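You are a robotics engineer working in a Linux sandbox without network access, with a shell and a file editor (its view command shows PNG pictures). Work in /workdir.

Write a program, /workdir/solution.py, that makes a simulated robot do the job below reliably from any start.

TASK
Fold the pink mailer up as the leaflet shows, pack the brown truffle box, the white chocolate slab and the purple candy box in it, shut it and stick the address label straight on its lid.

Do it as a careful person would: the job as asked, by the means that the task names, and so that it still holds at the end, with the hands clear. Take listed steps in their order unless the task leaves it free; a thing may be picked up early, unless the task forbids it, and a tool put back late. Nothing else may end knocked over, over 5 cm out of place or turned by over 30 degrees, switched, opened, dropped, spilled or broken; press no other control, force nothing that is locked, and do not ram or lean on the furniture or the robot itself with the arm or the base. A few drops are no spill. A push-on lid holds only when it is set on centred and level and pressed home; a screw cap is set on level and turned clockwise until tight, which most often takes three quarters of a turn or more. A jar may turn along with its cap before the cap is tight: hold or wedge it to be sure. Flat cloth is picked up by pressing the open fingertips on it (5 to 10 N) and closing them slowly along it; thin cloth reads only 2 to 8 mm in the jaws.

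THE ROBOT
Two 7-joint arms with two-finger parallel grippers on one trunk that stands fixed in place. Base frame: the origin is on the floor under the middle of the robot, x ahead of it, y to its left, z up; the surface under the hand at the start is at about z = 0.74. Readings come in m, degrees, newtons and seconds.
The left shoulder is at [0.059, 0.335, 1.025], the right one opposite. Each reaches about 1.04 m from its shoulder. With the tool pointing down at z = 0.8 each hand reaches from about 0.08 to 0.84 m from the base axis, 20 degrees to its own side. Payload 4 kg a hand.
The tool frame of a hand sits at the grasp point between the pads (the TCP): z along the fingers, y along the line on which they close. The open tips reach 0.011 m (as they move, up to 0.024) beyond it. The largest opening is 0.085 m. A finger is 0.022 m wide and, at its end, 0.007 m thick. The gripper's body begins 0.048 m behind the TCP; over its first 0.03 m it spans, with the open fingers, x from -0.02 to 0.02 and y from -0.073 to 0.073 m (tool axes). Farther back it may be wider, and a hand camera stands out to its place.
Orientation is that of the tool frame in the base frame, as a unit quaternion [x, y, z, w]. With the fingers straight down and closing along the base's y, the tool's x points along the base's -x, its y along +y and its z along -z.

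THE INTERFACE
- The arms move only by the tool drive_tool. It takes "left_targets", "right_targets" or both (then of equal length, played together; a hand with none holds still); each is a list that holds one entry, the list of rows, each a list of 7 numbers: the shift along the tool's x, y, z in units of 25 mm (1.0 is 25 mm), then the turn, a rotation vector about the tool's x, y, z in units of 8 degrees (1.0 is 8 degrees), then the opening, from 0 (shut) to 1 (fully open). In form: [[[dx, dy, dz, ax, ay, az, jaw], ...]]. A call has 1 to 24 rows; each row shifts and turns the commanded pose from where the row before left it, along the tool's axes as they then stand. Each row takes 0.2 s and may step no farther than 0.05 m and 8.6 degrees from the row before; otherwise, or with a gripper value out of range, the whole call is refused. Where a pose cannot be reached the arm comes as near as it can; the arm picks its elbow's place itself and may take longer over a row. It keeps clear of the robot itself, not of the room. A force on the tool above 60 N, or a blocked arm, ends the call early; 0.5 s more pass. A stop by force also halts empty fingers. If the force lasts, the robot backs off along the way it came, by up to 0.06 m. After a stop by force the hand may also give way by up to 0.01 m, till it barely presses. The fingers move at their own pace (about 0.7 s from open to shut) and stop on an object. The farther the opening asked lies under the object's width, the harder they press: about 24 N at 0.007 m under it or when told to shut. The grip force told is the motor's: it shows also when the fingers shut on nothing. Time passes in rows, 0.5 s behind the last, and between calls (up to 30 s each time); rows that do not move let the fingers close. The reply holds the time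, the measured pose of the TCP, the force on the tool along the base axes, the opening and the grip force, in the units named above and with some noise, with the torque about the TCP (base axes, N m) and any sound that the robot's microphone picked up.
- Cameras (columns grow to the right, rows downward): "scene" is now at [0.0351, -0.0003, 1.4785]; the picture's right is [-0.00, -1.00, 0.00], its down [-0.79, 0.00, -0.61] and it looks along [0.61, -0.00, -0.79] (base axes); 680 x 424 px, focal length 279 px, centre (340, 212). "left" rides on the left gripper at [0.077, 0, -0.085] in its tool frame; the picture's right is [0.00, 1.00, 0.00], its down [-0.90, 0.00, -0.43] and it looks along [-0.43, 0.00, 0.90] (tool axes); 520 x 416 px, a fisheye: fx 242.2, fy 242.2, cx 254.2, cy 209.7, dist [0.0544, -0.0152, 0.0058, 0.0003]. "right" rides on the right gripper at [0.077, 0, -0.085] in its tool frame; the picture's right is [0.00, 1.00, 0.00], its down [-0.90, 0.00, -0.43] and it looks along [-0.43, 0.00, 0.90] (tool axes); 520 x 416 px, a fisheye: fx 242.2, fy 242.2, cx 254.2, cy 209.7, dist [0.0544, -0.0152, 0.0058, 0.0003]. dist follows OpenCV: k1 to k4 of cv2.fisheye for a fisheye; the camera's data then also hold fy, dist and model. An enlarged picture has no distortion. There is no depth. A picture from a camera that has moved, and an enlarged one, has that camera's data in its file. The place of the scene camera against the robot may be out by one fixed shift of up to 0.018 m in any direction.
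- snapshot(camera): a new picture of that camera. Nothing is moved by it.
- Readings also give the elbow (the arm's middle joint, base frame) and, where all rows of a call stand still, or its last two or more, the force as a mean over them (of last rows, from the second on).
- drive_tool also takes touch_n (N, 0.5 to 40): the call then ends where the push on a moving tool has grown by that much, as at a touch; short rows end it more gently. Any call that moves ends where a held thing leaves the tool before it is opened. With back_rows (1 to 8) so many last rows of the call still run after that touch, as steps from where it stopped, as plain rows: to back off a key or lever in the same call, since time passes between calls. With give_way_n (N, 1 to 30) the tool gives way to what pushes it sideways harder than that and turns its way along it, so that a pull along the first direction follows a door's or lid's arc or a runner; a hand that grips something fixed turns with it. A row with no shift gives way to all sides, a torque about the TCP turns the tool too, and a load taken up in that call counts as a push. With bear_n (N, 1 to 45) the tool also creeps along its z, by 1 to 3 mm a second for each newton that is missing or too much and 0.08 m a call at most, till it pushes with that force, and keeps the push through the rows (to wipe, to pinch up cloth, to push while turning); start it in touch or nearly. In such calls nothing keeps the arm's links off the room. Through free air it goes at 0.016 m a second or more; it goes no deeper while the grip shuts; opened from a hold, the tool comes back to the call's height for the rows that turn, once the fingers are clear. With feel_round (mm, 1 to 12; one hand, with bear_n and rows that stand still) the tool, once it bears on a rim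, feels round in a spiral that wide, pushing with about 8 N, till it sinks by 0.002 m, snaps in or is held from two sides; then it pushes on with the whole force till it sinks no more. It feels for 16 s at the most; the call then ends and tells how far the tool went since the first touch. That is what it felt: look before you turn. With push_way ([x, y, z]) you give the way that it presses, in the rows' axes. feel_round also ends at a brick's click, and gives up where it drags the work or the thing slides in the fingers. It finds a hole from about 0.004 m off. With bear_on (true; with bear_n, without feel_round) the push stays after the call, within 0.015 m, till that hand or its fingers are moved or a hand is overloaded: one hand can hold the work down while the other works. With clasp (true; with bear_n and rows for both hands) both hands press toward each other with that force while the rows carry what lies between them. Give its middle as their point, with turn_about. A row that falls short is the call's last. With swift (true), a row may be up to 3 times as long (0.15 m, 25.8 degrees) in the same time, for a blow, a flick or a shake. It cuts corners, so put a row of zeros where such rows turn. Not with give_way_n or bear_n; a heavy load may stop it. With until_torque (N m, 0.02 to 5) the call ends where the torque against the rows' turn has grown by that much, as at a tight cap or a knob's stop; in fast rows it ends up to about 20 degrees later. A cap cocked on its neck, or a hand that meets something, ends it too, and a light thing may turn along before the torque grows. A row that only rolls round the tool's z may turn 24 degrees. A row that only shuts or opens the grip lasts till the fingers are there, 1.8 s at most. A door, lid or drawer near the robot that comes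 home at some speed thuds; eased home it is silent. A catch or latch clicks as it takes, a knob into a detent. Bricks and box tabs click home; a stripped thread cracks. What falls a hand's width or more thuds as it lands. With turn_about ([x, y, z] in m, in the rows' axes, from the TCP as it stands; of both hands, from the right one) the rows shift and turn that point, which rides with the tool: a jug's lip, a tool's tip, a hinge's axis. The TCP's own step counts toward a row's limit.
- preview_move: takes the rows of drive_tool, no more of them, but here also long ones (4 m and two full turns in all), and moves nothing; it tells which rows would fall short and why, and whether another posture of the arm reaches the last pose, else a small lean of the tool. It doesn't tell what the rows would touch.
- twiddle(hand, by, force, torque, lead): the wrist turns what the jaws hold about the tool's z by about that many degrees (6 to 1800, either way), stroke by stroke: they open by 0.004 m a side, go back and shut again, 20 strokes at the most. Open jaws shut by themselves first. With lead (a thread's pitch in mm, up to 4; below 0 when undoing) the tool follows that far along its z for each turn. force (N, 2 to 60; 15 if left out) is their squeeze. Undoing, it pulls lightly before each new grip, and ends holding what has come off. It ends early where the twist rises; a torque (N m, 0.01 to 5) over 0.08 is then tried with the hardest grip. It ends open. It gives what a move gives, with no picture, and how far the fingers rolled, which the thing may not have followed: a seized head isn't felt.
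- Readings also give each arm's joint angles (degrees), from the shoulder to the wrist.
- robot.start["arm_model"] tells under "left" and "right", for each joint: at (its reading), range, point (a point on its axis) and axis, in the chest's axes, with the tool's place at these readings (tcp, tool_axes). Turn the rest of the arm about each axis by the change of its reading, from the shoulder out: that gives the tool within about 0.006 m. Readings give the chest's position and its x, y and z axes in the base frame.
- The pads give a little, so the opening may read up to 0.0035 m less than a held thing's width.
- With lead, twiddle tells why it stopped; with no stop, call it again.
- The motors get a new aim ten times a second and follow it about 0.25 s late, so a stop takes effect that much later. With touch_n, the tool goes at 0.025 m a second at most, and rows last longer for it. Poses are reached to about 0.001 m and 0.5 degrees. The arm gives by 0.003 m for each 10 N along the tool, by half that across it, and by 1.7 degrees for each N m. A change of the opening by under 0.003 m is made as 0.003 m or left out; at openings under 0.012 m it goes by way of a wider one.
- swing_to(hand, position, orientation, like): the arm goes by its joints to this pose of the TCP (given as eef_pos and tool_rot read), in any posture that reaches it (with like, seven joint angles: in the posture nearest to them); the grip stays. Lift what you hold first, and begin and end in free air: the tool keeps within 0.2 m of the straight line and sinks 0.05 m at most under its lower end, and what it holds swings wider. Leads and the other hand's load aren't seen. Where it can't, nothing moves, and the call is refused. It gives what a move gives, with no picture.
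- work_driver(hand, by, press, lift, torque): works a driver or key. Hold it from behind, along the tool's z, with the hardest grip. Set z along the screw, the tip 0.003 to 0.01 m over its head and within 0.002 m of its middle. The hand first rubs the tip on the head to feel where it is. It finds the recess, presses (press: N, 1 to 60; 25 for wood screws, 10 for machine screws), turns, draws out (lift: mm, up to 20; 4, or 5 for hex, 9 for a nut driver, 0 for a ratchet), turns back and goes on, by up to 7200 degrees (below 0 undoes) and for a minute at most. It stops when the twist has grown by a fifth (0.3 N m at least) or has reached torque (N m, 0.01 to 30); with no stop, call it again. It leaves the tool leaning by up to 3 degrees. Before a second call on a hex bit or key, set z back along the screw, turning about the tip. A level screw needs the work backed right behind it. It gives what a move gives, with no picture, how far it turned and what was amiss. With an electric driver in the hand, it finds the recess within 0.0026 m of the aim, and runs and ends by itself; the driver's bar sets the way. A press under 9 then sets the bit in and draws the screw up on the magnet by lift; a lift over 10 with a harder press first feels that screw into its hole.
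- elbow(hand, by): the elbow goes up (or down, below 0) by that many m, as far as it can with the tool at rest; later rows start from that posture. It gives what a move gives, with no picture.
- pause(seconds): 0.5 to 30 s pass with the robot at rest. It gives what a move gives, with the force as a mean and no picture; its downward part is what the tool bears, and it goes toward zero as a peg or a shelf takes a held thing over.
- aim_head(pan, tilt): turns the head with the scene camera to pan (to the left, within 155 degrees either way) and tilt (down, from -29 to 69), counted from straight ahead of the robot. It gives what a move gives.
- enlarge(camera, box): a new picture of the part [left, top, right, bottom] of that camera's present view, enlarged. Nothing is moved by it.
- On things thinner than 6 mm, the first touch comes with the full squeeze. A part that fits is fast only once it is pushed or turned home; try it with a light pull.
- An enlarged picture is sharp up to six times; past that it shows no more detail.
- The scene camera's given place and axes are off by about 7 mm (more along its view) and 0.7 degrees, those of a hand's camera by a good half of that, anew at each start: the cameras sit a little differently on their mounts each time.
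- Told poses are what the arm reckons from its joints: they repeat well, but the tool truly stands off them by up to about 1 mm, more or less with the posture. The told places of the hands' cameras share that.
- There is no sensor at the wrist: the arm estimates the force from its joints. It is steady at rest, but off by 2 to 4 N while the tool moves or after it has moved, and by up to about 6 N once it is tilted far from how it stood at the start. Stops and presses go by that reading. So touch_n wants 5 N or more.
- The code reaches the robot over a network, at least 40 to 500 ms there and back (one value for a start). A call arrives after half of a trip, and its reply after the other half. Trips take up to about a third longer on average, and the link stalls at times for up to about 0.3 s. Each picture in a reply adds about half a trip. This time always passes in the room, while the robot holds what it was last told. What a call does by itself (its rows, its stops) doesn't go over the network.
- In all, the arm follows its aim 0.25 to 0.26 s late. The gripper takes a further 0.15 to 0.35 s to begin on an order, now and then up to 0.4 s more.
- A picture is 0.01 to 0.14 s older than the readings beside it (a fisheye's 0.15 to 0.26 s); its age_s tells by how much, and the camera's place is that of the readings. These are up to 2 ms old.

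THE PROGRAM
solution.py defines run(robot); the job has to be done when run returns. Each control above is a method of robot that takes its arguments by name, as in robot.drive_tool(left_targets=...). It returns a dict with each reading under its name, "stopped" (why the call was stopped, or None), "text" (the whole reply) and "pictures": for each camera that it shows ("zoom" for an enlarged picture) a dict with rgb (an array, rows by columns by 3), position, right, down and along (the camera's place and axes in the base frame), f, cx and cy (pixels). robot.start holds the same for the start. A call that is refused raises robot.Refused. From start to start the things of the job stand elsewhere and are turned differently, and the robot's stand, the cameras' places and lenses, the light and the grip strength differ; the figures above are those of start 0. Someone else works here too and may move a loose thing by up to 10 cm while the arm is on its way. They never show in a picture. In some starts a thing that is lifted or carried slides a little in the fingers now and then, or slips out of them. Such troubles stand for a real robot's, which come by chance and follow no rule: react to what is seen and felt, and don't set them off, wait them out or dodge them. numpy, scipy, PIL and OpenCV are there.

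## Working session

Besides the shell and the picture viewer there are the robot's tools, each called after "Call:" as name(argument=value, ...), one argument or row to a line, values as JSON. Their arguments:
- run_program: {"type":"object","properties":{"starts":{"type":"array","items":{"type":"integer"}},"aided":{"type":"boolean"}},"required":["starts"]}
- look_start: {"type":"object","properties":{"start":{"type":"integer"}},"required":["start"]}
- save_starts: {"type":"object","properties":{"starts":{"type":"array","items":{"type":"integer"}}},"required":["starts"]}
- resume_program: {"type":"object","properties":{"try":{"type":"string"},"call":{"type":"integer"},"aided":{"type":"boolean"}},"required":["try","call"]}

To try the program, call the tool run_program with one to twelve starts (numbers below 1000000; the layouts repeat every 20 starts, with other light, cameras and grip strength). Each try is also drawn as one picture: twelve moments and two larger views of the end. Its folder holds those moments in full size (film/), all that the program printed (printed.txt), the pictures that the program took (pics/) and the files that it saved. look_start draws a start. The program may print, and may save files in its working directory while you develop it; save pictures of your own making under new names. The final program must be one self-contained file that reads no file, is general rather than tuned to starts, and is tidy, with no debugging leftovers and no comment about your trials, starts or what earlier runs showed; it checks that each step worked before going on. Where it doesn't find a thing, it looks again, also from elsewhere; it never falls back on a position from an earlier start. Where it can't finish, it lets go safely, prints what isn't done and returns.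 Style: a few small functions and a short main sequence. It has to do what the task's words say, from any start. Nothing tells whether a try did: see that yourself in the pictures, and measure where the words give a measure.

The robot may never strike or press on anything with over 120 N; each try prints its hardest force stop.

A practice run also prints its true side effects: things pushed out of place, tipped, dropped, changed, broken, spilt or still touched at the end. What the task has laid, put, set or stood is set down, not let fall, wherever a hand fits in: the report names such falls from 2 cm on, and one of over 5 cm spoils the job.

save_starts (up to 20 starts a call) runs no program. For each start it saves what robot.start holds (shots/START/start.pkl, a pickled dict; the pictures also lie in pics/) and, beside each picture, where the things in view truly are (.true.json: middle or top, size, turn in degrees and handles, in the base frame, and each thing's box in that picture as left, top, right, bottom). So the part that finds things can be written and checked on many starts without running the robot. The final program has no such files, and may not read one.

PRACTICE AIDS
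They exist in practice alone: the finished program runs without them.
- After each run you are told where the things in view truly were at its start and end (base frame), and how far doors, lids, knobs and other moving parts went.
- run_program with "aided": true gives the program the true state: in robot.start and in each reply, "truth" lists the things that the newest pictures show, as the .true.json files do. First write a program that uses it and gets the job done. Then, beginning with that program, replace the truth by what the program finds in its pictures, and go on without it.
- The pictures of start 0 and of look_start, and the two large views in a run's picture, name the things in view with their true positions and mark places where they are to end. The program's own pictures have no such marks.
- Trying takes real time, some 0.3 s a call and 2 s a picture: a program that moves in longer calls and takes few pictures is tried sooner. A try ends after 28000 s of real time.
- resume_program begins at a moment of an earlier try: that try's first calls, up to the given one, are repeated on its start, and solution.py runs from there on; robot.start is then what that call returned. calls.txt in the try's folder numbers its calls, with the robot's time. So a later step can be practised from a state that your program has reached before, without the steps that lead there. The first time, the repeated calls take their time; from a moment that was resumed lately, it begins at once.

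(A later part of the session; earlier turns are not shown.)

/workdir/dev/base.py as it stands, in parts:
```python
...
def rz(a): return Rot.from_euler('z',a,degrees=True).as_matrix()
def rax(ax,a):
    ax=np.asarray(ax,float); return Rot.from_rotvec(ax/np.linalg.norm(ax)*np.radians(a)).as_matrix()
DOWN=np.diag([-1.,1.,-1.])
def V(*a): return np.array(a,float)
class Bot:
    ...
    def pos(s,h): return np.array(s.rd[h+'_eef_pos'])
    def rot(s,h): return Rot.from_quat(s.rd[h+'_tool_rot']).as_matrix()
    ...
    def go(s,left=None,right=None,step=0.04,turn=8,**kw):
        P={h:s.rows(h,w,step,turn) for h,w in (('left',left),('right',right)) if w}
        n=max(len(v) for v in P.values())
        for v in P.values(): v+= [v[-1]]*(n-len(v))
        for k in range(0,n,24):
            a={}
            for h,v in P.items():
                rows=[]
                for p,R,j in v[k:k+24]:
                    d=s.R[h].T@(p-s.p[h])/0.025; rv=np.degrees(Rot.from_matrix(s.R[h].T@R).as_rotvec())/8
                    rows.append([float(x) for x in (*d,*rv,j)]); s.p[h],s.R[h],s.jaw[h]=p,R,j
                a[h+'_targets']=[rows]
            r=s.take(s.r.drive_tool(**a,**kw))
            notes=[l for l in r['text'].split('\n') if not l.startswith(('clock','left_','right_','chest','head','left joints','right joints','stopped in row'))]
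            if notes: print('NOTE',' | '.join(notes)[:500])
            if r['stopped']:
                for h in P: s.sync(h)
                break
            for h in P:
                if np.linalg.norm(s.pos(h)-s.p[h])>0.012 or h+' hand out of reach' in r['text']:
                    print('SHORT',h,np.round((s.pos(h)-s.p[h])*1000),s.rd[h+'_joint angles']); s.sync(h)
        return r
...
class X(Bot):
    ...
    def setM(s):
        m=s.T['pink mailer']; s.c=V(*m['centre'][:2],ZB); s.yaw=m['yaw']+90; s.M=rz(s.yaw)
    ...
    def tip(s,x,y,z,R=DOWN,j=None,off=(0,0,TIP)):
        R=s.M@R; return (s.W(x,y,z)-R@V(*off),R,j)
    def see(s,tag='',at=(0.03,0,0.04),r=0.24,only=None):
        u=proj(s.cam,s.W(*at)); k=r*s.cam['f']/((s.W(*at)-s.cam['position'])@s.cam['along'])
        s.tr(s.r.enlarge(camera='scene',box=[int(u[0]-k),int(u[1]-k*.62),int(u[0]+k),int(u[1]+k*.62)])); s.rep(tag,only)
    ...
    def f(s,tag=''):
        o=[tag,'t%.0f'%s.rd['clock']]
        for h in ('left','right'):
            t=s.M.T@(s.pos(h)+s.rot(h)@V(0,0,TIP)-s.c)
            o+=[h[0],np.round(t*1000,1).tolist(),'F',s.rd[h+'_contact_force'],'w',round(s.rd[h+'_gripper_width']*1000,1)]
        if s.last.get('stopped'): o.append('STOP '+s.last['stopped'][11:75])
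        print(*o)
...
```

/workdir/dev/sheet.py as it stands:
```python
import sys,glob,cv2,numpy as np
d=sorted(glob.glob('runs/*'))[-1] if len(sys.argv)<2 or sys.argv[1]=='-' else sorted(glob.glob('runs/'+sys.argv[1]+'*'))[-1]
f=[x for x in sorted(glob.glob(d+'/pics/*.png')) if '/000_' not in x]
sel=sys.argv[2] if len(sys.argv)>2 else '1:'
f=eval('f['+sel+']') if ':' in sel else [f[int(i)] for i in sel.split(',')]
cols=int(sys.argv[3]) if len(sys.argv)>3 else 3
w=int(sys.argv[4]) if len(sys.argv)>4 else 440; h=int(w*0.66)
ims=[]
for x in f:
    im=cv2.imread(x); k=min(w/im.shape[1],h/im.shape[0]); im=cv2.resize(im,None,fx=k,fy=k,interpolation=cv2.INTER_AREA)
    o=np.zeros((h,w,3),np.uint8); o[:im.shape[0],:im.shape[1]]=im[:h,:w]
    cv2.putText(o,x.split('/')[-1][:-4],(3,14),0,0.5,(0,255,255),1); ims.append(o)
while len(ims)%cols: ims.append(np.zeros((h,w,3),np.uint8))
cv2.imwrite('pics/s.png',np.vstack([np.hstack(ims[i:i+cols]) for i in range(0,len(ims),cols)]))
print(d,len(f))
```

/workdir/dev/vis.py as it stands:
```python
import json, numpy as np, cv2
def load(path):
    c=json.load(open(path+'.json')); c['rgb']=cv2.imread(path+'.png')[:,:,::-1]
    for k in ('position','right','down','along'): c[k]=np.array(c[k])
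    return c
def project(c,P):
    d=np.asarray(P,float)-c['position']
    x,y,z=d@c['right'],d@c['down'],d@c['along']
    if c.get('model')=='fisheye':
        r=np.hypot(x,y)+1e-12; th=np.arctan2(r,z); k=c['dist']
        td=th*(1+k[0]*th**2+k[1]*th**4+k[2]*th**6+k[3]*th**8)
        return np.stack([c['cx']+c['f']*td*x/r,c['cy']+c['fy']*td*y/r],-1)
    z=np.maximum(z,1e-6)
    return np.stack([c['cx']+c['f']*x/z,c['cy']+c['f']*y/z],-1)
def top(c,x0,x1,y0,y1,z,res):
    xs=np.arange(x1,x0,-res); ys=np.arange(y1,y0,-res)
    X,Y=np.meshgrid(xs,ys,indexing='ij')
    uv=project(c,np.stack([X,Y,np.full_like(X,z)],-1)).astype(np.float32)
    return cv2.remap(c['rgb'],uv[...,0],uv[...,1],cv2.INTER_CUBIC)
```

```bash
cd /workdir; cat > dev/e.py <<'E'
def run(robot):
    b=X(robot)
    RL=rax([1,0,0],-25)@rz(90)@DOWN
    b.go(left=[b.tip(0.01,0.2,0.2,RL,0.6)],right=[b.tip(-0.2,-0.1,0.2,DOWN,0)])
    b.go(left=[b.tip(0.01,0.05,0.012,RL)])
    r=b.go(left=[b.tip(0.01,0.05,-0.01,RL)],touch_n=8,step=0.002)
    b.go(left=[(b.p['left']-V(0,0,0.004),)]); b.f('press')
    b.go(left=[(b.p['left']-V(0.06,0,0),)],step=0.005); b.f('drag'); b.see('dragged'); b.setM()
    b.go(left=[(b.p['left']-V(0,0,0.003),)]); b.f('press')
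    RR=rax([0,1,0],-70)@rz(180)@DOWN if 0 else rax([0,1,0],-60)@rz(-90)@DOWN
    P=lambda x,z:b.tip(x,-0.05,z,RR,0)
    b.go(right=[P(-0.15,0.1),P(-0.15,-0.02),P(-0.105,-0.02)]); b.f('under')
    sm=dict(at=(-0.07,0.04,0.03),r=0.06)
    def at(a,r=0.045,t=0.008): a=np.radians(a); return P(-0.0565-r*np.cos(a)-t*np.sin(a),0.0015+r*np.sin(a)-t*np.cos(a))
    last=0
    for a in (10,30,60,90,110,130):
        b.go(right=[at(x) for x in np.arange(last,a+1,5)]); b.f(a); b.see(a,**sm)
        b.go(right=[at(x) for x in np.arange(a,max(a-50,-10)-1,-5)]); b.see('back',**sm); last=max(a-50,0)
    robot.pause(seconds=20); b.see('later')
E
cat dev/base.py dev/e.py > solution.py
```

```text
(no output)
```

Call:
run_program(
  starts=[4],
  aided=true,
)

```text
start 4: the program ran to its end; ended at 62 s after 35 calls; force stops 0; side effects: gift mailer is still touched; gift mailer front is still touched; picture: runs/012_start4/film.png
truly, at the start (base frame, m): pink mailer middle [0.465, -0.02, 0.749], turned -90.0 degrees; brown truffle box middle [0.53, 0.318, 0.757], turned -133.0 degrees; pink mailer inside top [0.469, -0.02, 0.751], turned -90.0 degrees; white chocolate slab middle [0.688, 0.226, 0.756], turned 98.0 degrees; purple candy box middle [0.64, 0.358, 0.757], turned 137.0 degrees; address label middle [0.513, -0.34, 0.824], turned -90.0 degrees; pink mailer right back ear middle [0.552, -0.135, 0.749], turned to 0.0 degrees (shut 90.0, open 0.0); pink mailer right outer wall middle [0.465, -0.145, 0.749], turned to 0.0 degrees (shut 90.0, open 0.0); pink mailer right wall top middle [0.465, -0.18, 0.749], turned to -0.0 degrees (shut 90.0, open 0.0); pink mailer right inner wall middle [0.465, -0.214, 0.749], turned to -0.0 degrees (shut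 90.0, open 0.0); pink mailer right lid wing middle [0.64, -0.125, 0.749], turned to 0.0 degrees (shut 90.0, open 0.0); pink mailer back wall middle [0.553, -0.02, 0.749], turned to -0.0 degrees (shut 90.0, open 0.0); label feeder middle [0.571, -0.34, 0.785], turned -90.0 degrees; pink mailer right front ear middle [0.378, -0.135, 0.749], turned to -0.0 degrees (shut 90.0, open 0.0); parcel board middle [0.56, -0.02, 0.744], turned -90.0 degrees; pink mailer lid middle [0.639, -0.02, 0.749], turned to 0.0 degrees (shut 90.0, open 0.0)
truly, at the end (base frame, m): pink mailer middle [0.463, -0.02, 0.749], turned -90.0 degrees; brown truffle box middle [0.53, 0.318, 0.757], turned -133.0 degrees; pink mailer inside top [0.467, -0.02, 0.751], turned -90.0 degrees; white chocolate slab middle [0.688, 0.226, 0.756], turned 98.0 degrees; purple candy box middle [0.64, 0.358, 0.757], turned 137.0 degrees; address label middle [0.513, -0.34, 0.824], turned -90.0 degrees; pink mailer left front ear middle [0.376, 0.095, 0.749], turned to 0.0 degrees (shut 90.0, open 0.0); pink mailer front wall middle [0.375, -0.02, 0.749], turned to 0.0 degrees (shut 90.0, open 0.0); pink mailer left outer wall middle [0.463, 0.105, 0.749], turned to 0.0 degrees (shut 90.0, open 0.0); pink mailer left wall top middle [0.463, 0.14, 0.749], turned to -0.0 degrees (shut 90.0, open 0.0); pink mailer left inner wall middle [0.463, 0.174, 0.749], turned to -0.0 degrees (shut 90.0, open 0.0); pink mailer left back ear middle [0.55, 0.095, 0.749], turned to 0.0 degrees (shut 90.0, open 0.0); pink mailer back wall middle [0.551, -0.02, 0.749], turned to -0.0 degrees (shut 90.0, open 0.0); parcel board middle [0.56, -0.02, 0.744], turned -90.0 degrees; pink mailer right front ear middle [0.377, -0.135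, 0.749], turned to 0.0 degrees (shut 90.0, open 0.0); pink mailer right outer wall middle [0.464, -0.145, 0.749], turned to 0.0 degrees (shut 90.0, open 0.0)
truly, parts that move: pink mailer right back ear turns from 90 (shut) to 0 (open) degrees: 0 at the start, 0 to 0 on the way, 0 at the end; pink mailer right outer wall turns from 90 (shut) to 0 (open) degrees: 0 at the start, 0 to 0 on the way, 0 at the end; pink mailer right wall top turns from 90 (shut) to 0 (open) degrees: -0 at the start, -0 to -0 on the way, -0 at the end; pink mailer right inner wall turns from 90 (shut) to 0 (open) degrees: -0 at the start, -0 to -0 on the way, -0 at the end; pink mailer right lid wing turns from 90 (shut) to 0 (open) degrees: 0 at the start, 0 to 0 on the way, 0 at the end; pink mailer back wall turns from 90 (shut) to 0 (open) degrees: -0 at the start, -0 to -0 on the way, -0 at the end; pink mailer right front ear turns from 90 (shut) to 0 (open) degrees: -0 at the start, -0 to -0 on the way, 0 at the end; pink mailer lid turns from 90 (shut) to 0 (open) degrees: 0 at the start, 0 to 0 on the way, -0 at the end
ght [-53. -16. 143.] [-52.6, -20.8, -103.8, 144.9, 32.5, 1.2, 42.8]
back [0.464, -0.02, 0.749] -90.0 0 BW=-0 FW=0 LBE=0 LFE=0 LIW=-0 LOW=0 LWT=-0 RFE=0 ROW=0
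NOTE right hand out of reach, approached as far as the arm can: row 1 (row 1: joint 4 at its end (1 is at the shoulder); short by 0.023 m and 7.0 degrees)
SHORT right [-89. -14.  95.] [-53.6, -22.4, -104.5, 145.2, 31.8, -0.4, 42.0]
90 t30 l [-44.5, 49.8, 3.5] F [0.6, -0.1, 12.3] w 52.8 r [-160.7, -59.7, 134.4] F [-0.7, 0.6, -0.3] w 0.0
90 [0.464, -0.02, 0.749] -90.0 0 BW=-0 FW=0 LBE=0 LFE=0 LIW=-0 LOW=0 LWT=-0 RFE=0 ROW=0
NOTE right hand out of reach, approached as far as the arm can: row 1 (row 1: joint 4 at its end (1 is at the shoulder); short by 0.019 m and 7.0 degrees)
SHORT right [-55. -13. 117.] [-54.7, -22.9, -105.7, 144.7, 31.3, -0.1, 41.6]
back [0.464, -0.02, 0.749] -90.0 0 BW=-0 FW=0 LBE=0 LFE=0 LIW=-0 LOW=0 LWT=-0 RFE=0 ROW=0
NOTE right hand out of reach, approached as far as the arm can: row 1 (row 1: joint 4 at its end (1 is at the shoulder); short by 0.019 m and 7.0 degrees)
SHORT right [-101.  -12.   92.] [-54.8, -24.9, -105.5, 145.0, 30.4, -1.6, 40.6]
110 t34 l [-44.6, 49.8, 3.5] F [0.5, 0.1, 12.3] w 52.8 r [-156.5, -58.0, 131.3] F [-1.5, -1.1, -1.3] w 0.0
110 [0.464, -0.02, 0.749] -90.0 0 BW=-0 FW=0 LBE=0 LFE=0 LIW=-0 LOW=0 LWT=-0 RFE=0 ROW=0
NOTE right hand out of reach, approached as far as the arm can: row 1 (row 1: joint 4 at its end (1 is at the shoulder); short by 0.02 m and 6.0 degrees)
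SHORT right [-61. -11. 100.] [-56.0, -25.5, -106.4, 144.9, 30.0, -2.3, 40.1]
back [0.464, -0.02, 0.749] -90.0 0 BW=-0 FW=0 LBE=0 LFE=0 LIW=-0 LOW=0 LWT=-0 RFE=0 ROW=0
NOTE right hand out of reach, approached as far as the arm can: row 1 (row 1: joint 4 at its end (1 is at the shoulder); short by 0.019 m and 7.0 degrees)
SHORT right [-113.  -12.   95.] [-55.9, -26.3, -106.3, 145.0, 29.6, -2.6, 39.8]
130 t37 l [-44.6, 49.7, 3.5] F [0.8, 0.0, 11.9] w 52.8 r [-153.6, -57.5, 129.0] F [0.4, 0.0, -2.9] w 0.0
130 [0.463, -0.02, 0.749] -90.0 0 BW=-0 FW=0 LBE=0 LFE=0 LIW=-0 LOW=0 LWT=-0 RFE=0 ROW=0
NOTE right hand out of reach, approached as far as the arm can: row 1 (row 1: joint 4 at its end (1 is at the shoulder); short by 0.022 m and 6.0 degrees)
SHORT right [-72. -10.  90.] [-55.9, -28.3, -105.4, 144.9, 45.4, -4.0, 23.3]
back [0.463, -0.02, 0.749] -90.0 0 BW=-0 FW=0 LBE=0 LFE=0 LIW=-0 LOW=0 LWT=-0 RFE=0 ROW=0
later [0.463, -0.02, 0.749] -90.0 0 BW=-0 FW=0 LBE=0 LFE=0 LIW=-0 LOW=0 LWT=-0 RFE=0 ROW=0
```

```bash
cd /workdir; head -5 runs/012_start4/printed.txt | cut -c1-220
```

```text
press t10 l [10.5, 50.3, 3.8] F [-1.2, -2.3, 9.9] w 51.9 r [-200.4, -100.7, 200.0] F [-1.3, -0.8, -0.2] w 0.0
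drag t13 l [-44.9, 50.1, 3.8] F [1.8, -0.4, 7.9] w 52.5 r [-200.3, -100.7, 200.0] F [-1.3, -0.8, -0.1] w 0.0
dragged [0.464, -0.02, 0.749] -90.0 0 BW=-0 FW=0 LBE=0 LFE=0 LIW=-0 LOW=0 LWT=-0 RFE=0 ROW=0
press t14 l [-44.3, 50.0, 3.4] F [1.0, 0.0, 12.2] w 52.8 r [-199.3, -100.7, 200.0] F [-1.3, -0.9, -0.1] w 0.0
NOTE right hand out of reach, approached as far as the arm can: row 8 (row 8: joint 4 at its end (1 is at the shoulder); short by 0.008 m and 6.0 degrees)
```

```bash
cd /workdir; cat > dev/e.py <<'E'
def run(robot):
    b=X(robot)
    def g(t,h='left'): print(t,'cmd',np.round(1000*(b.p[h]-b.c),1),'is',np.round(1000*(b.pos(h)-b.c),1),b.rd[h+'_contact_force'],b.rd[h+'_moment'],b.rd[h+'_gripper_width'])
    b.go(left=[b.tip(0.0,0.0,0.2,DOWN,0)],right=[b.tip(0,-0.3,0.25,DOWN,0)])
    sm=dict(at=(0,-0.05,0.0),r=0.06)
    b.go(left=[b.tip(0.0,0.0,0.008)]); g('above')
    for z in (0.001,-0.001,-0.003,-0.005):
        b.go(left=[b.tip(0.0,0.0,z)]); g('press')
    b.go(left=[(b.p['left']-V(0.01,0,0),)],step=0.002); g('drag'); b.see('dragged',**sm)
    b.go(left=[(b.p['left']-V(0.02,0,0),)],step=0.004); g('drag'); b.see('dragged',**sm)
    b.go(left=[(b.p['left']+V(0,0.02,0),)],step=0.004); g('drag y'); b.see('dragged',**sm)
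    b.go(left=[(b.p['left']+V(0,0,0.03),)]); b.go(left=[(None,None,1)]*5); b.setM()
    b.go(left=[b.tip(0.0,0.0,-0.003,DOWN,1,(0,0,0.011))],step=0.005); g('open press')
    b.go(left=[(b.p['left']-V(0.02,0,0),)],step=0.004); g('drag'); b.see('dragged',**sm)
    b.go(left=[(b.p['left']+V(0,0.02,0),)],step=0.004); g('drag y'); b.see('dragged',**sm)
    b.go(left=[(b.p['left']+V(0,0,0.03),)]); g('up')
    b.go(left=[b.tip(0.2,0.2,0.05,DOWN,0)]); b.go(left=[b.tip(0.2,0.2,0.005,DOWN,0)]); g('above board')
    b.go(left=[b.tip(0.2,0.2,-0.006,DOWN,0)],step=0.004); g('board')
    b.go(left=[(b.p['left']-V(0.03,0,0),)],step=0.004); g('drag')
    b.go(left=[(b.p['left']+V(0,0,0.03),)]); g('up')
E
cat dev/base.py dev/e.py > solution.py
```

```text
(no output)
```

Call:
run_program(
  starts=[4],
  aided=true,
)

```text
start 4: the program ran to its end; ended at 39 s after 26 calls; force stops 0; side effects: none; picture: runs/013_start4/film.png
truly, at the start (base frame, m): pink mailer middle [0.465, -0.02, 0.749], turned -90.0 degrees; brown truffle box middle [0.53, 0.318, 0.757], turned -133.0 degrees; pink mailer inside top [0.469, -0.02, 0.751], turned -90.0 degrees; white chocolate slab middle [0.688, 0.226, 0.756], turned 98.0 degrees; purple candy box middle [0.64, 0.358, 0.757], turned 137.0 degrees; address label middle [0.513, -0.34, 0.824], turned -90.0 degrees; pink mailer right back ear middle [0.552, -0.135, 0.749], turned to 0.0 degrees (shut 90.0, open 0.0); pink mailer right outer wall middle [0.465, -0.145, 0.749], turned to 0.0 degrees (shut 90.0, open 0.0); pink mailer right wall top middle [0.465, -0.18, 0.749], turned to -0.0 degrees (shut 90.0, open 0.0); pink mailer right inner wall middle [0.465, -0.214, 0.749], turned to -0.0 degrees (shut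 90.0, open 0.0); pink mailer right lid wing middle [0.64, -0.125, 0.749], turned to 0.0 degrees (shut 90.0, open 0.0); pink mailer back wall middle [0.553, -0.02, 0.749], turned to -0.0 degrees (shut 90.0, open 0.0); label feeder middle [0.571, -0.34, 0.785], turned -90.0 degrees; pink mailer right front ear middle [0.378, -0.135, 0.749], turned to -0.0 degrees (shut 90.0, open 0.0); parcel board middle [0.56, -0.02, 0.744], turned -90.0 degrees; pink mailer lid middle [0.639, -0.02, 0.749], turned to 0.0 degrees (shut 90.0, open 0.0)
truly, at the end (base frame, m): pink mailer middle [0.464, -0.019, 0.749], turned -90.0 degrees; brown truffle box middle [0.53, 0.318, 0.757], turned -133.0 degrees; pink mailer inside top [0.468, -0.019, 0.751], turned -90.0 degrees; white chocolate slab middle [0.696, 0.24, 0.756], turned 88.0 degrees; purple candy box middle [0.64, 0.358, 0.757], turned 137.0 degrees; address label middle [0.513, -0.34, 0.824], turned -90.0 degrees; pink mailer left lid wing middle [0.639, 0.086, 0.749], turned to 0.0 degrees (shut 90.0, open 0.0); pink mailer left back ear middle [0.551, 0.096, 0.749], turned to 0.0 degrees (shut 90.0, open 0.0); pink mailer left inner wall middle [0.464, 0.175, 0.749], turned to -0.0 degrees (shut 90.0, open 0.0); pink mailer left wall top middle [0.464, 0.141, 0.749], turned to -0.0 degrees (shut 90.0, open 0.0); pink mailer left outer wall middle [0.464, 0.106, 0.749], turned to 0.0 degrees (shut 90.0, open 0.0); pink mailer lid middle [0.639, -0.019, 0.749], turned to 0.0 degrees (shut 90.0, open 0.0); parcel board middle [0.56, -0.02, 0.744], turned -90.0 degrees; pink mailer back wall middle [0.552, -0.019, 0.749], turned to -0.0 degrees (shut 90.0, open 0.0); pink mailer tuck flap middle [0.721, -0.019, 0.749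], turned to -0.0 degrees (shut 90.0, open 0.0); label feeder middle [0.571, -0.34, 0.785], turned -90.0 degrees
truly, parts that move: pink mailer right back ear turns from 90 (shut) to 0 (open) degrees: 0 at the start, 0 to 0 on the way, 0 at the end; pink mailer right outer wall turns from 90 (shut) to 0 (open) degrees: 0 at the start, 0 to 0 on the way, 0 at the end; pink mailer right wall top turns from 90 (shut) to 0 (open) degrees: -0 at the start, -0 to -0 on the way, -0 at the end; pink mailer right inner wall turns from 90 (shut) to 0 (open) degrees: -0 at the start, -0 to -0 on the way, -0 at the end; pink mailer right lid wing turns from 90 (shut) to 0 (open) degrees: 0 at the start, 0 to 0 on the way, 0 at the end; pink mailer back wall turns from 90 (shut) to 0 (open) degrees: -0 at the start, -0 to -0 on the way, -0 at the end; pink mailer right front ear turns from 90 (shut) to 0 (open) degrees: -0 at the start, -0 to -0 on the way, 0 at the end; pink mailer lid turns from 90 (shut) to 0 (open) degrees: 0 at the start, 0 to 0 on the way, 0 at the end
above cmd [ 0.  0. 32.] is [ 0.2 -0.1 31.7] [0.6, -1.4, 1.6] [0.19, 0.05, -0.06] 0.0
press cmd [ 0.  0. 25.] is [ 0.1  0.5 26.6] [0.3, -1.7, 4.9] [0.36, 0.22, 0.14] 0.0
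press cmd [ 0.  0. 23.] is [ 0.   0.5 26.5] [-0.2, -1.4, 9.0] [0.4, 0.22, 0.14] 0.0
press cmd [ 0.  0. 21.] is [ 0.   0.4 26.5] [-0.8, -0.6, 11.0] [0.39, 0.24, 0.13] 0.0
press cmd [ 0.  0. 19.] is [ 0.   0.4 26.4] [-1.7, 0.2, 14.7] [0.42, 0.26, 0.12] 0.0
drag cmd [-10.   0.  19.] is [-3.4  0.1 26.5] [6.1, -2.8, 12.1] [0.41, 0.04, 0.1] 0.0
dragged [0.465, -0.02, 0.749] -90.0 0 BW=0 FW=0 LBE=0 LFE=0 LOW=0 RBE=0 RFE=0 ROW=0 RWT=-0
drag cmd [-30.   0.  19.] is [-23.4  -0.5  26.6] [6.5, 0.2, 14.1] [0.06, 0.09, 0.11] 0.0
dragged [0.465, -0.02, 0.749] -90.0 0 BW=-0 FW=0 LBE=0 LFE=0 LOW=0 RBE=0 RFE=0 ROW=0 RWT=-0
drag y cmd [-30.  20.  19.] is [-28.3  14.   26.5] [-1.2, -8.8, 12.3] [0.3, -0.08, 0.05] 0.0
dragged [0.465, -0.02, 0.749] -90.0 0 BW=-0 FW=0 LBE=0 LFE=0 LOW=0 LWT=-0 RBE=0 RFE=0 ROW=0
open press cmd [0. 0. 8.] is [-1.   0.1 13.1] [-4.7, 3.4, 9.4] [-0.01, 0.05, 0.05] 0.0856
drag cmd [-20.   0.   8.] is [-15.9  -0.5  13.2] [4.9, -1.6, 7.5] [0.42, 0.16, 0.0] 0.0856
dragged [0.464, -0.02, 0.749] -90.0 0 BW=-0 FW=0.1 LBE=0 LFE=0 LOW=0.1 RBE=0 RFE=0 ROW=0 RWT=-0
drag y cmd [-20.  20.   8.] is [-19.5  15.8  12.6] [-1.0, -5.7, 5.9] [-0.02, -0.36, 0.18] 0.0864
dragged [0.464, -0.019, 0.749] -90.0 0 BW=-0 FW=0.1 LBE=0 LFE=0 LOW=0 LWT=-0 RBE=0 RFE=0 ROW=0
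up cmd [-20.4  20.7  37.8] is [-20.4  20.7  37.8] [-0.4, -1.2, 0.7] [0.12, -0.14, 0.04] 0.0853
above board cmd [200. 200.  29.] is [200.7 199.7  39.1] [-6.3, 1.0, 17.1] [0.26, -0.2, 0.16] 0.0
SHORT left [  2. -13.  17.] [0.8, 61.4, -32.3, 63.1, 31.3, 62.1, 147.6]
board cmd [202.  186.6  34.7] is [202.  186.6  34.7] [-3.5, -13.1, 22.4] [0.01, -0.27, 0.06] 0.0
SHORT left [ -1.  11. -11.] [-0.5, 59.0, -31.7, 71.6, 32.0, 57.7, 144.5]
drag cmd [170.9 197.7  23.9] is [170.9 197.7  23.9] [0.9, -2.1, -0.6] [0.33, 0.11, -0.04] 0.0
up cmd [170.9 197.7  53.9] is [170.4 197.4  54. ] [-1.1, -1.3, 2.2] [0.12, -0.22, -0.03] 0.0
```

```bash
cd /workdir; cat > dev/e.py <<'E'
def run(robot):
    b=X(robot)
    RL=rax([0,1,0],20)@DOWN
    RR=rax([0,1,0],-5)@rz(90)@DOWN   # tool y = -X
    off=(0,0.0425,0.011)
    b.go(left=[b.tip(0.09,0.1,0.2,RL,0)],right=[b.tip(-0.08,-0.1,0.2,rz(a)@DOWN,1) for a in (0,-90,-180,-270)])
    P=lambda x,z:b.tip(x,-0.035,z,RR,1,off)
    b.go(left=[b.tip(0.09,-0.035,0.012,RL)],right=[P(-0.126,0.008)])
    b.go(left=[b.tip(0.09,-0.035,-0.006,RL)],step=0.005); b.f('press')
    def g(t): print(t,np.round(1000*(b.pos('right')+b.rot('right')@V(*off)-b.c),1),b.rd['right_contact_force'],b.rd['right_gripper_width'],b.rd['left_contact_force'])
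    sm=dict(at=(-0.07,0.04,0.03),r=0.06)
    z0=0.0003
    b.go(right=[P(-0.126,z0)],step=0.002); g('down'); b.see('',**sm)
    for x in (-0.119,-0.116,-0.113,-0.110):
        b.go(right=[P(x,z0)]); g(x); b.see('',**sm)
    L=0.110-0.0565
    def arc(a): a=np.radians(a); return P(-0.0565-L*np.cos(a),z0+0.0625*np.sin(a))
    for a in (2,4,7,12,20):
        b.go(right=[arc(a)]); g(a); b.see(a,**sm)
    b.go(right=[P(-0.09,0.03)],step=0.005); g('45'); b.see('45',**sm)
    b.go(right=[P(-0.12,0.03)],step=0.01); b.see('off')
E
cat dev/base.py dev/e.py > solution.py
```

```text
(no output)
```

Call:
run_program(
  starts=[4],
  aided=true,
)

```text
start 4: the program ran to its end; ended at 36 s after 29 calls; force stops 0; side effects: gift mailer back is still touched; picture: runs/014_start4/film.png
truly, at the start (base frame, m): pink mailer middle [0.465, -0.02, 0.749], turned -90.0 degrees; brown truffle box middle [0.53, 0.318, 0.757], turned -133.0 degrees; pink mailer inside top [0.469, -0.02, 0.751], turned -90.0 degrees; white chocolate slab middle [0.688, 0.226, 0.756], turned 98.0 degrees; purple candy box middle [0.64, 0.358, 0.757], turned 137.0 degrees; address label middle [0.513, -0.34, 0.824], turned -90.0 degrees; pink mailer right back ear middle [0.552, -0.135, 0.749], turned to 0.0 degrees (shut 90.0, open 0.0); pink mailer right outer wall middle [0.465, -0.145, 0.749], turned to 0.0 degrees (shut 90.0, open 0.0); pink mailer right wall top middle [0.465, -0.18, 0.749], turned to -0.0 degrees (shut 90.0, open 0.0); pink mailer right inner wall middle [0.465, -0.214, 0.749], turned to -0.0 degrees (shut 90.0, open 0.0); pink mailer right lid wing middle [0.64, -0.125, 0.749], turned to 0.0 degrees (shut 90.0, open 0.0); pink mailer back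 wall middle [0.553, -0.02, 0.749], turned to -0.0 degrees (shut 90.0, open 0.0); label feeder middle [0.571, -0.34, 0.785], turned -90.0 degrees; pink mailer right front ear middle [0.378, -0.135, 0.749], turned to -0.0 degrees (shut 90.0, open 0.0); parcel board middle [0.56, -0.02, 0.744], turned -90.0 degrees; pink mailer lid middle [0.639, -0.02, 0.749], turned to 0.0 degrees (shut 90.0, open 0.0)
truly, at the end (base frame, m): pink mailer middle [0.477, -0.021, 0.749], turned -90.0 degrees; brown truffle box middle [0.53, 0.318, 0.757], turned -133.0 degrees; pink mailer inside top [0.481, -0.021, 0.751], turned -90.0 degrees; white chocolate slab middle [0.688, 0.226, 0.756], turned 98.0 degrees; purple candy box middle [0.64, 0.358, 0.757], turned 137.0 degrees; address label middle [0.513, -0.34, 0.824], turned -90.0 degrees; pink mailer back wall middle [0.565, -0.021, 0.749], turned to -0.0 degrees (shut 90.0, open 0.0); parcel board middle [0.56, -0.02, 0.744], turned -90.0 degrees; pink mailer front wall middle [0.389, -0.021, 0.75], turned to 0.2 degrees (shut 90.0, open 0.0); pink mailer right back ear middle [0.564, -0.135, 0.75], turned to 0.2 degrees (shut 90.0, open 0.0); pink mailer right front ear middle [0.39, -0.136, 0.75], turned to 0.0 degrees (shut 90.0, open 0.0); pink mailer lid middle [0.651, -0.02, 0.75], turned to 0.1 degrees (shut 90.0, open 0.0); pink mailer right lid wing middle [0.652, -0.126, 0.75], turned to 0.2 degrees (shut 90.0, open 0.0); pink mailer right outer wall middle [0.477, -0.146, 0.75], turned to 0.4 degrees (shut 90.0, open 0.0); pink mailer left back ear middle [0.563, 0.094, 0.75], turned to 0.1 degrees (shut 90.0, open 0.0); pink mailer right wall top middle [0.477, -0.181, 0.75], turned to -0.0 degrees (shut 90.0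, open 0.0)
truly, parts that move: pink mailer right back ear turns from 90 (shut) to 0 (open) degrees: 0 at the start, 0 to 0.2 on the way, 0.2 at the end; pink mailer right outer wall turns from 90 (shut) to 0 (open) degrees: 0 at the start, 0 to 0.9 on the way, 0.4 at the end; pink mailer right wall top turns from 90 (shut) to 0 (open) degrees: -0 at the start, -0 to -0 on the way, -0 at the end; pink mailer right inner wall turns from 90 (shut) to 0 (open) degrees: -0 at the start, -0 to -0 on the way, -0 at the end; pink mailer right lid wing turns from 90 (shut) to 0 (open) degrees: 0 at the start, 0 to 0.2 on the way, 0.2 at the end; pink mailer back wall turns from 90 (shut) to 0 (open) degrees: -0 at the start, -0 to 5.6 on the way, -0 at the end; pink mailer right front ear turns from 90 (shut) to 0 (open) degrees: -0 at the start, -0 to -0 on the way, 0 at the end; pink mailer lid turns from 90 (shut) to 0 (open) degrees: 0 at the start, 0 to 0.1 on the way, 0.1 at the end
press t14 l [89.7, -34.5, 5.6] F [-5.4, 2.5, 20.5] w 0.0 r [-83.2, -35.8, -1.2] F [0.6, -0.5, -2.1] w 85.3
down [-127.4  -35.2    0.4] [1.3, 1.3, 0.0] 0.0853 [-5.4, 2.2, 20.7]
 [0.465, -0.02, 0.75] -90.0 0 BW=-0 FW=-0 LFE=-0 L=0 RBE=0.1 RFE=-0 RLW=0.1 ROW=0 RWT=-0
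-0.119 [-119.7  -35.4    0.3] [0.4, 0.5, 0.5] 0.0853 [-5.0, 2.3, 20.9]
 [0.465, -0.02, 0.749] -90.0 0 BW=-0 FW=-0 LFE=-0 L=0 RBE=0.1 RFE=-0 RLW=0.1 ROW=0 RWT=-0
-0.116 [-118.4  -35.     0.5] [-2.1, 0.8, 0.2] 0.0853 [-4.8, 1.8, 20.7]
 [0.465, -0.02, 0.749] -90.0 0 BW=-0 FW=-0 LFE=-0 L=0 RBE=0.1 RFE=0 RLW=0.1 ROW=0 RWT=-0
-0.113 [-117.8  -35.2    0.5] [-6.3, 1.5, 0.8] 0.0853 [-4.4, 1.7, 20.4]
 [0.466, -0.02, 0.749] -90.0 0 BW=-0 FW=-0 LFE=-0 L=0 RBE=0.1 RFE=0 RLW=0.1 ROW=0 RWT=-0
-0.11 [-116.9  -35.6    0.6] [-8.4, 0.2, 2.4] 0.0856 [-1.8, 0.8, 19.1]
 [0.466, -0.02, 0.749] -90.0 0 BW=-0 FW=-0 LFE=-0 L=0 RBE=0.1 RFE=0 RLW=0.1 ROW=0 RWT=-0
2 [-116.5  -36.2    1.3] [-7.1, 0.4, -0.3] 0.0856 [-1.0, 0.2, 19.1]
2 [0.467, -0.021, 0.75] -90.0 0 BW=0.2 FW=-0 LFE=-0 L=0 RBE=0.1 RFE=0 RLW=0.1 ROW=0 RWT=-0
4 [-116.2  -36.2    3.6] [-7.3, 1.8, 0.5] 0.0856 [-0.4, 0.0, 18.9]
4 [0.467, -0.021, 0.75] -90.0 1 BW=0.9 FW=0.4 LFE=-0 L=0 RBE=0.1 RFE=0 RLW=0.1 ROW=0 RWT=-0
7 [-115.7  -36.5    6.8] [-8.0, 1.7, 0.1] 0.0856 [0.2, -0.2, 18.7]
7 [0.468, -0.021, 0.751] -90.0 2 BW=1.7 FW=0.8 LFE=-0 L=0.1 RBE=0.1 RFE=0 RLW=0.1 ROW=0.1 RWT=-0
12 [-115.2  -36.6   11.6] [-8.3, -1.0, -0.5] 0.0856 [0.7, -0.2, 18.4]
12 [0.468, -0.021, 0.753] -90.0 3 BW=3.1 FW=1.5 LFE=-0 L=0.1 RBE=0.1 RFE=0 RLW=0.1 ROW=0.1 RWT=-0
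20 [-113.7  -36.4   20.4] [-9.5, -1.5, 0.6] 0.0856 [1.4, -0.5, 18.2]
20 [0.469, -0.021, 0.755] -90.0 6 BW=5.6 FW=3 LFE=-0 L=0.1 RBE=0.1 RFE=0 RLW=0.2 ROW=0.1 RWT=-0
SHORT right [-13.  -0.  -2.] [45.1, 36.9, 7.3, 109.7, -3.8, 31.3, -125.8]
45 [-103.3  -35.8   29.6] [-18.3, -1.6, 2.3] 0.0856 [5.0, -2.8, 13.4]
45 [0.477, -0.021, 0.755] -90.0 6 BW=5.6 FW=10.7 LFE=-0 L=0 RBE=0.2 RFE=0 RLW=0.2 ROW=0.9 RWT=-0
SHORT right [13.  1.  1.] [48.6, 35.4, 9.5, 113.0, -3.1, 27.0, -128.7]
off [0.477, -0.021, 0.749] -90.0 0 BW=-0 FW=0.2 LBE=0.1 L=0.1 RBE=0.2 RFE=0 RLW=0.2 ROW=0.4 RWT=-0
```

```bash
cd /workdir; cat > dev/e.py <<'E'
def run(robot):
    b=X(robot)
    RL=rax([1,0,0],-25)@rz(90)@DOWN
    RR=rz(90)@DOWN   # tool y = -X
    off=(0,-0.0065,0.024)
    b.go(left=[b.tip(0.0,0.2,0.2,RL,0)],right=[b.tip(-0.08,-0.1,0.2,rz(a)@DOWN,0) for a in (0,-90,-180,-270)])
    P=lambda x,z:b.tip(x,-0.03,z,RR,0,off)
    b.go(left=[b.tip(-0.01,0.055,0.015,RL)],right=[P(-0.126,0.008)])
    b.go(left=[b.tip(-0.01,0.055,-0.008,RL)],step=0.005); b.f('press')
    def g(t): print(t,np.round(1000*(b.pos('right')+b.rot('right')@V(*off)-b.c),1),b.rd['right_contact_force'],b.rd['right_gripper_width'],b.rd['left_contact_force'])
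    sm=dict(at=(-0.07,0.04,0.03),r=0.06)
    z0=0.0003
    b.go(right=[P(-0.126,z0)],step=0.002); g('down')
    b.go(right=[P(-0.111,z0)],step=0.005); g('push'); b.see('',**sm)
    L=0.111-0.0565
    def arc(a): a=np.radians(a); return P(-0.0565-L*np.cos(a),z0+0.06*np.sin(a))
    for a in (10,20,30):
        b.go(right=[arc(a-5),arc(a)]); g(a); b.see(a,**sm)
    for x in (-0.09,-0.075,-0.063,-0.05,-0.04,-0.03):
        b.go(right=[P(x,0.035)],step=0.01); g(x); b.see(x,**sm)
        b.go(right=[P(-0.135,0.035)],step=0.01); b.see('off',**sm)
    robot.pause(seconds=30); b.see('later')
E
cat dev/base.py dev/e.py > solution.py; sed -i 's/>0.012 or/>0.03 or/' dev/base.py; cat dev/base.py dev/e.py > solution.py
```

```text
(no output)
```

Call:
run_program(
  starts=[4],
  aided=true,
)

```text
start 4: the program ran to its end; ended at 92 s after 40 calls; force stops 0; side effects: gift mailer is still touched; picture: runs/015_start4/film.png
truly, at the start (base frame, m): pink mailer middle [0.465, -0.02, 0.749], turned -90.0 degrees; brown truffle box middle [0.53, 0.318, 0.757], turned -133.0 degrees; pink mailer inside top [0.469, -0.02, 0.751], turned -90.0 degrees; white chocolate slab middle [0.688, 0.226, 0.756], turned 98.0 degrees; purple candy box middle [0.64, 0.358, 0.757], turned 137.0 degrees; address label middle [0.513, -0.34, 0.824], turned -90.0 degrees; pink mailer right back ear middle [0.552, -0.135, 0.749], turned to 0.0 degrees (shut 90.0, open 0.0); pink mailer right outer wall middle [0.465, -0.145, 0.749], turned to 0.0 degrees (shut 90.0, open 0.0); pink mailer right wall top middle [0.465, -0.18, 0.749], turned to -0.0 degrees (shut 90.0, open 0.0); pink mailer right inner wall middle [0.465, -0.214, 0.749], turned to -0.0 degrees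 (shut 90.0, open 0.0); pink mailer right lid wing middle [0.64, -0.125, 0.749], turned to 0.0 degrees (shut 90.0, open 0.0); pink mailer back wall middle [0.553, -0.02, 0.749], turned to -0.0 degrees (shut 90.0, open 0.0); label feeder middle [0.571, -0.34, 0.785], turned -90.0 degrees; pink mailer right front ear middle [0.378, -0.135, 0.749], turned to -0.0 degrees (shut 90.0, open 0.0); parcel board middle [0.56, -0.02, 0.744], turned -90.0 degrees; pink mailer lid middle [0.639, -0.02, 0.749], turned to 0.0 degrees (shut 90.0, open 0.0)
truly, at the end (base frame, m): pink mailer middle [0.467, -0.021, 0.749], turned -90.0 degrees; brown truffle box middle [0.53, 0.318, 0.757], turned -133.0 degrees; pink mailer inside top [0.471, -0.022, 0.751], turned -90.0 degrees; white chocolate slab middle [0.688, 0.226, 0.756], turned 98.0 degrees; purple candy box middle [0.64, 0.358, 0.757], turned 137.0 degrees; address label middle [0.514, -0.34, 0.823], turned -90.0 degrees; pink mailer left outer wall middle [0.468, 0.104, 0.75], turned to 0.1 degrees (shut 90.0, open 0.0); pink mailer front wall middle [0.379, -0.021, 0.749], turned to 0.0 degrees (shut 90.0, open 0.0); pink mailer left front ear middle [0.381, 0.094, 0.749], turned to 0.0 degrees (shut 90.0, open 0.0); pink mailer left wall top middle [0.468, 0.138, 0.75], turned to -0.0 degrees (shut 90.0, open 0.0); pink mailer left back ear middle [0.554, 0.093, 0.749], turned to 0.0 degrees (shut 90.0, open 0.0); pink mailer right front ear middle [0.38, -0.136, 0.75], turned to -0.0 degrees (shut 90.0, open 0.0); pink mailer back wall middle [0.555, -0.022, 0.749], turned to 0.0 degrees (shut 90.0, open 0.0); parcel board middle [0.561, -0.02, 0.744], turned -90.0 degrees; pink mailer left inner wall middle [0.468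, 0.173, 0.75], turned to -0.0 degrees (shut 90.0, open 0.0); pink mailer right outer wall middle [0.466, -0.146, 0.749], turned to -0.0 degrees (shut 90.0, open 0.0)
truly, parts that move: pink mailer right back ear turns from 90 (shut) to 0 (open) degrees: 0 at the start, 0 to 0 on the way, 0 at the end; pink mailer right outer wall turns from 90 (shut) to 0 (open) degrees: 0 at the start, 0 to 0 on the way, -0 at the end; pink mailer right wall top turns from 90 (shut) to 0 (open) degrees: -0 at the start, -0 to -0 on the way, -0 at the end; pink mailer right inner wall turns from 90 (shut) to 0 (open) degrees: -0 at the start, -0 to -0 on the way, -0 at the end; pink mailer right lid wing turns from 90 (shut) to 0 (open) degrees: 0 at the start, 0 to 0 on the way, 0 at the end; pink mailer back wall turns from 90 (shut) to 0 (open) degrees: -0 at the start, -0 to -0 on the way, 0 at the end; pink mailer right front ear turns from 90 (shut) to 0 (open) degrees: -0 at the start, -0 to -0 on the way, -0 at the end; pink mailer lid turns from 90 (shut) to 0 (open) degrees: 0 at the start, 0 to 0 on the way, 0 at the end
press t14 l [-10.3, 55.3, 6.4] F [-8.2, 2.9, 32.9] w 0.0 r [-133.2, -30.2, 8.2] F [-1.7, -1.0, -1.6] w 0.0
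down [-127.   -29.9    0.6] [0.0, -0.4, -0.1] 0.0 [-8.0, 2.7, 33.0]
push [-112.7  -29.9    2.7] [-3.2, 1.5, 4.8] 0.0 [-8.0, 2.9, 32.8]
 [0.465, -0.02, 0.749] -90.0 0 BW=0 FW=0 LBE=0 LFE=0 LIW=-0 LOW=0 LWT=-0 RFE=0 ROW=0
10 [-110.9  -30.    10.6] [-0.3, 0.5, -0.6] 0.0 [-7.8, 2.8, 32.8]
10 [0.465, -0.02, 0.749] -90.0 0 BW=0 FW=0 LBE=0 LFE=0 LIW=-0 LOW=0 LWT=-0 RFE=0 ROW=0
20 [-108.3  -29.3   21.1] [-1.5, -0.1, -1.6] 0.0 [-7.7, 2.7, 32.7]
20 [0.465, -0.02, 0.749] -90.0 0 BW=0 FW=0 LBE=0 LFE=0 LIW=-0 LOW=0 LWT=-0 RFE=0 ROW=0
30 [-104.3  -30.1   30.4] [-0.8, 0.1, -0.6] 0.0 [-7.7, 2.5, 32.6]
30 [0.465, -0.02, 0.749] -90.0 0 BW=0 FW=0 LBE=0 LFE=0 LIW=-0 LOW=0 LWT=-0 RFE=0 ROW=-0
-0.09 [-91.  -30.8  35. ] [-0.5, 1.0, 0.7] 0.0 [-7.8, 2.5, 32.7]
-0.09 [0.465, -0.02, 0.749] -90.0 0 BW=0 FW=0 LBE=0 LFE=0 LIW=-0 LOW=0 LWT=-0 RFE=0 ROW=-0
off [0.465, -0.02, 0.749] -90.0 0 BW=0 FW=0 LBE=0 LFE=0 LIW=-0 LOW=0 LWT=-0 RFE=0 ROW=-0
-0.075 [-76.  -30.2  35. ] [-1.8, 0.2, -1.1] 0.0 [-7.5, 2.2, 33.3]
-0.075 [0.466, -0.02, 0.749] -90.0 0 BW=0 FW=0 LBE=0 LFE=0 LIW=-0 LOW=0 LWT=-0 RFE=0 ROW=-0
off [0.466, -0.02, 0.749] -90.0 0 BW=0 FW=0 LBE=0 LFE=0 LIW=-0 LOW=0 LWT=-0 RFE=0 ROW=-0
-0.063 [-63.7 -29.9  34.7] [-1.1, -0.2, -0.1] 0.0 [-6.9, 2.0, 31.7]
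-0.063 [0.466, -0.02, 0.749] -90.0 0 BW=0 FW=0 LBE=0 LFE=0 LIW=-0 LOW=0 LWT=-0 RFE=0 ROW=-0
off [0.466, -0.021, 0.749] -90.0 0 BW=0 FW=0 LBE=0 LFE=0 LIW=-0 LOW=0 LWT=-0 RFE=0 ROW=-0
-0.05 [-50.9 -30.3  34.6] [0.2, -0.3, -0.3] 0.0 [-6.7, 1.6, 32.4]
-0.05 [0.466, -0.021, 0.749] -90.0 0 BW=0 FW=0 LBE=0 LFE=0 LIW=-0 LOW=0 LWT=-0 RFE=0 ROW=-0
off [0.466, -0.021, 0.749] -90.0 0 BW=0 FW=0 LBE=0 LFE=0 LIW=-0 LOW=0 LWT=-0 RFE=0 ROW=-0
-0.04 [-41.  -30.7  34.6] [-1.2, 0.8, -1.5] 0.0 [-6.8, 1.5, 32.6]
-0.04 [0.466, -0.021, 0.749] -90.0 0 BW=0 FW=0 LBE=0 LFE=0 LIW=-0 LOW=0 LWT=-0 RFE=0 ROW=-0
off [0.466, -0.021, 0.749] -90.0 0 BW=0 FW=0 LBE=0 LFE=0 LIW=-0 LOW=0.1 LWT=-0 RFE=-0 ROW=-0
-0.03 [-31.4 -30.   34.7] [-2.3, -0.2, -1.4] 0.0 [-5.6, 1.1, 32.4]
-0.03 [0.466, -0.021, 0.749] -90.0 0 BW=0 FW=0 LBE=0 LFE=0 LIW=-0 LOW=0.1 LWT=-0 RFE=-0 ROW=-0
off [0.466, -0.021, 0.749] -90.0 0 BW=0 FW=0 LBE=0 LFE=0 LIW=-0 LOW=0.1 LWT=-0 RFE=-0 ROW=-0
later [0.467, -0.021, 0.749] -90.0 0 BW=0 FW=0 LBE=0 LFE=0 LIW=-0 LOW=0.1 LWT=-0 RFE=-0 ROW=-0
```

```bash
cd /workdir; cat > dev/e.py <<'E'
def run(robot):
    b=X(robot)
    RL=rax([1,0,0],-25)@rz(90)@DOWN
    RR=rax([0,1,0],-5)@rz(90)@DOWN   # tool y = -X
    off=(0,0.0425,0.011)
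    b.go(left=[b.tip(0.0,0.2,0.2,RL,0)],right=[b.tip(-0.08,-0.1,0.2,rz(a)@DOWN,1) for a in (0,-90,-180,-270)])
    P=lambda x,z:b.tip(x,-0.03,z,RR,1,off)
    b.go(left=[b.tip(-0.01,0.055,0.015,RL)],right=[P(-0.126,0.008)])
    b.go(left=[b.tip(-0.01,0.055,-0.005,RL)],step=0.005); b.f('press')
    def g(t): print(t,np.round(1000*(b.pos('right')+b.rot('right')@V(*off)-b.c),1),b.rd['right_contact_force'],b.rd['right_gripper_width'],b.rd['left_contact_force'])
    sm=dict(at=(-0.07,0.04,0.03),r=0.06)
    z0=0.0003
    b.go(right=[P(-0.126,z0)],step=0.002); g('down')
    b.go(right=[P(-0.111,z0)],step=0.005); g('push'); b.see('',**sm)
    L=0.111-0.0565
    def arc(a): a=np.radians(a); return P(-0.0565-L*np.cos(a),z0+0.06*np.sin(a))
    for a in (10,20,30,40):
        b.go(right=[arc(a-5),arc(a)]); g(a); b.see(a,**sm)
    for x in (-0.075,-0.06,-0.045,-0.03,-0.02):
        b.go(right=[P(x,0.035)],step=0.01); g(x); b.see(x,**sm)
        b.go(right=[P(x-0.045,0.035)],step=0.01); b.see('off',**sm)
    robot.pause(seconds=30); b.see('later')
E
cat dev/base.py dev/e.py > solution.py
```

```text
(no output)
```

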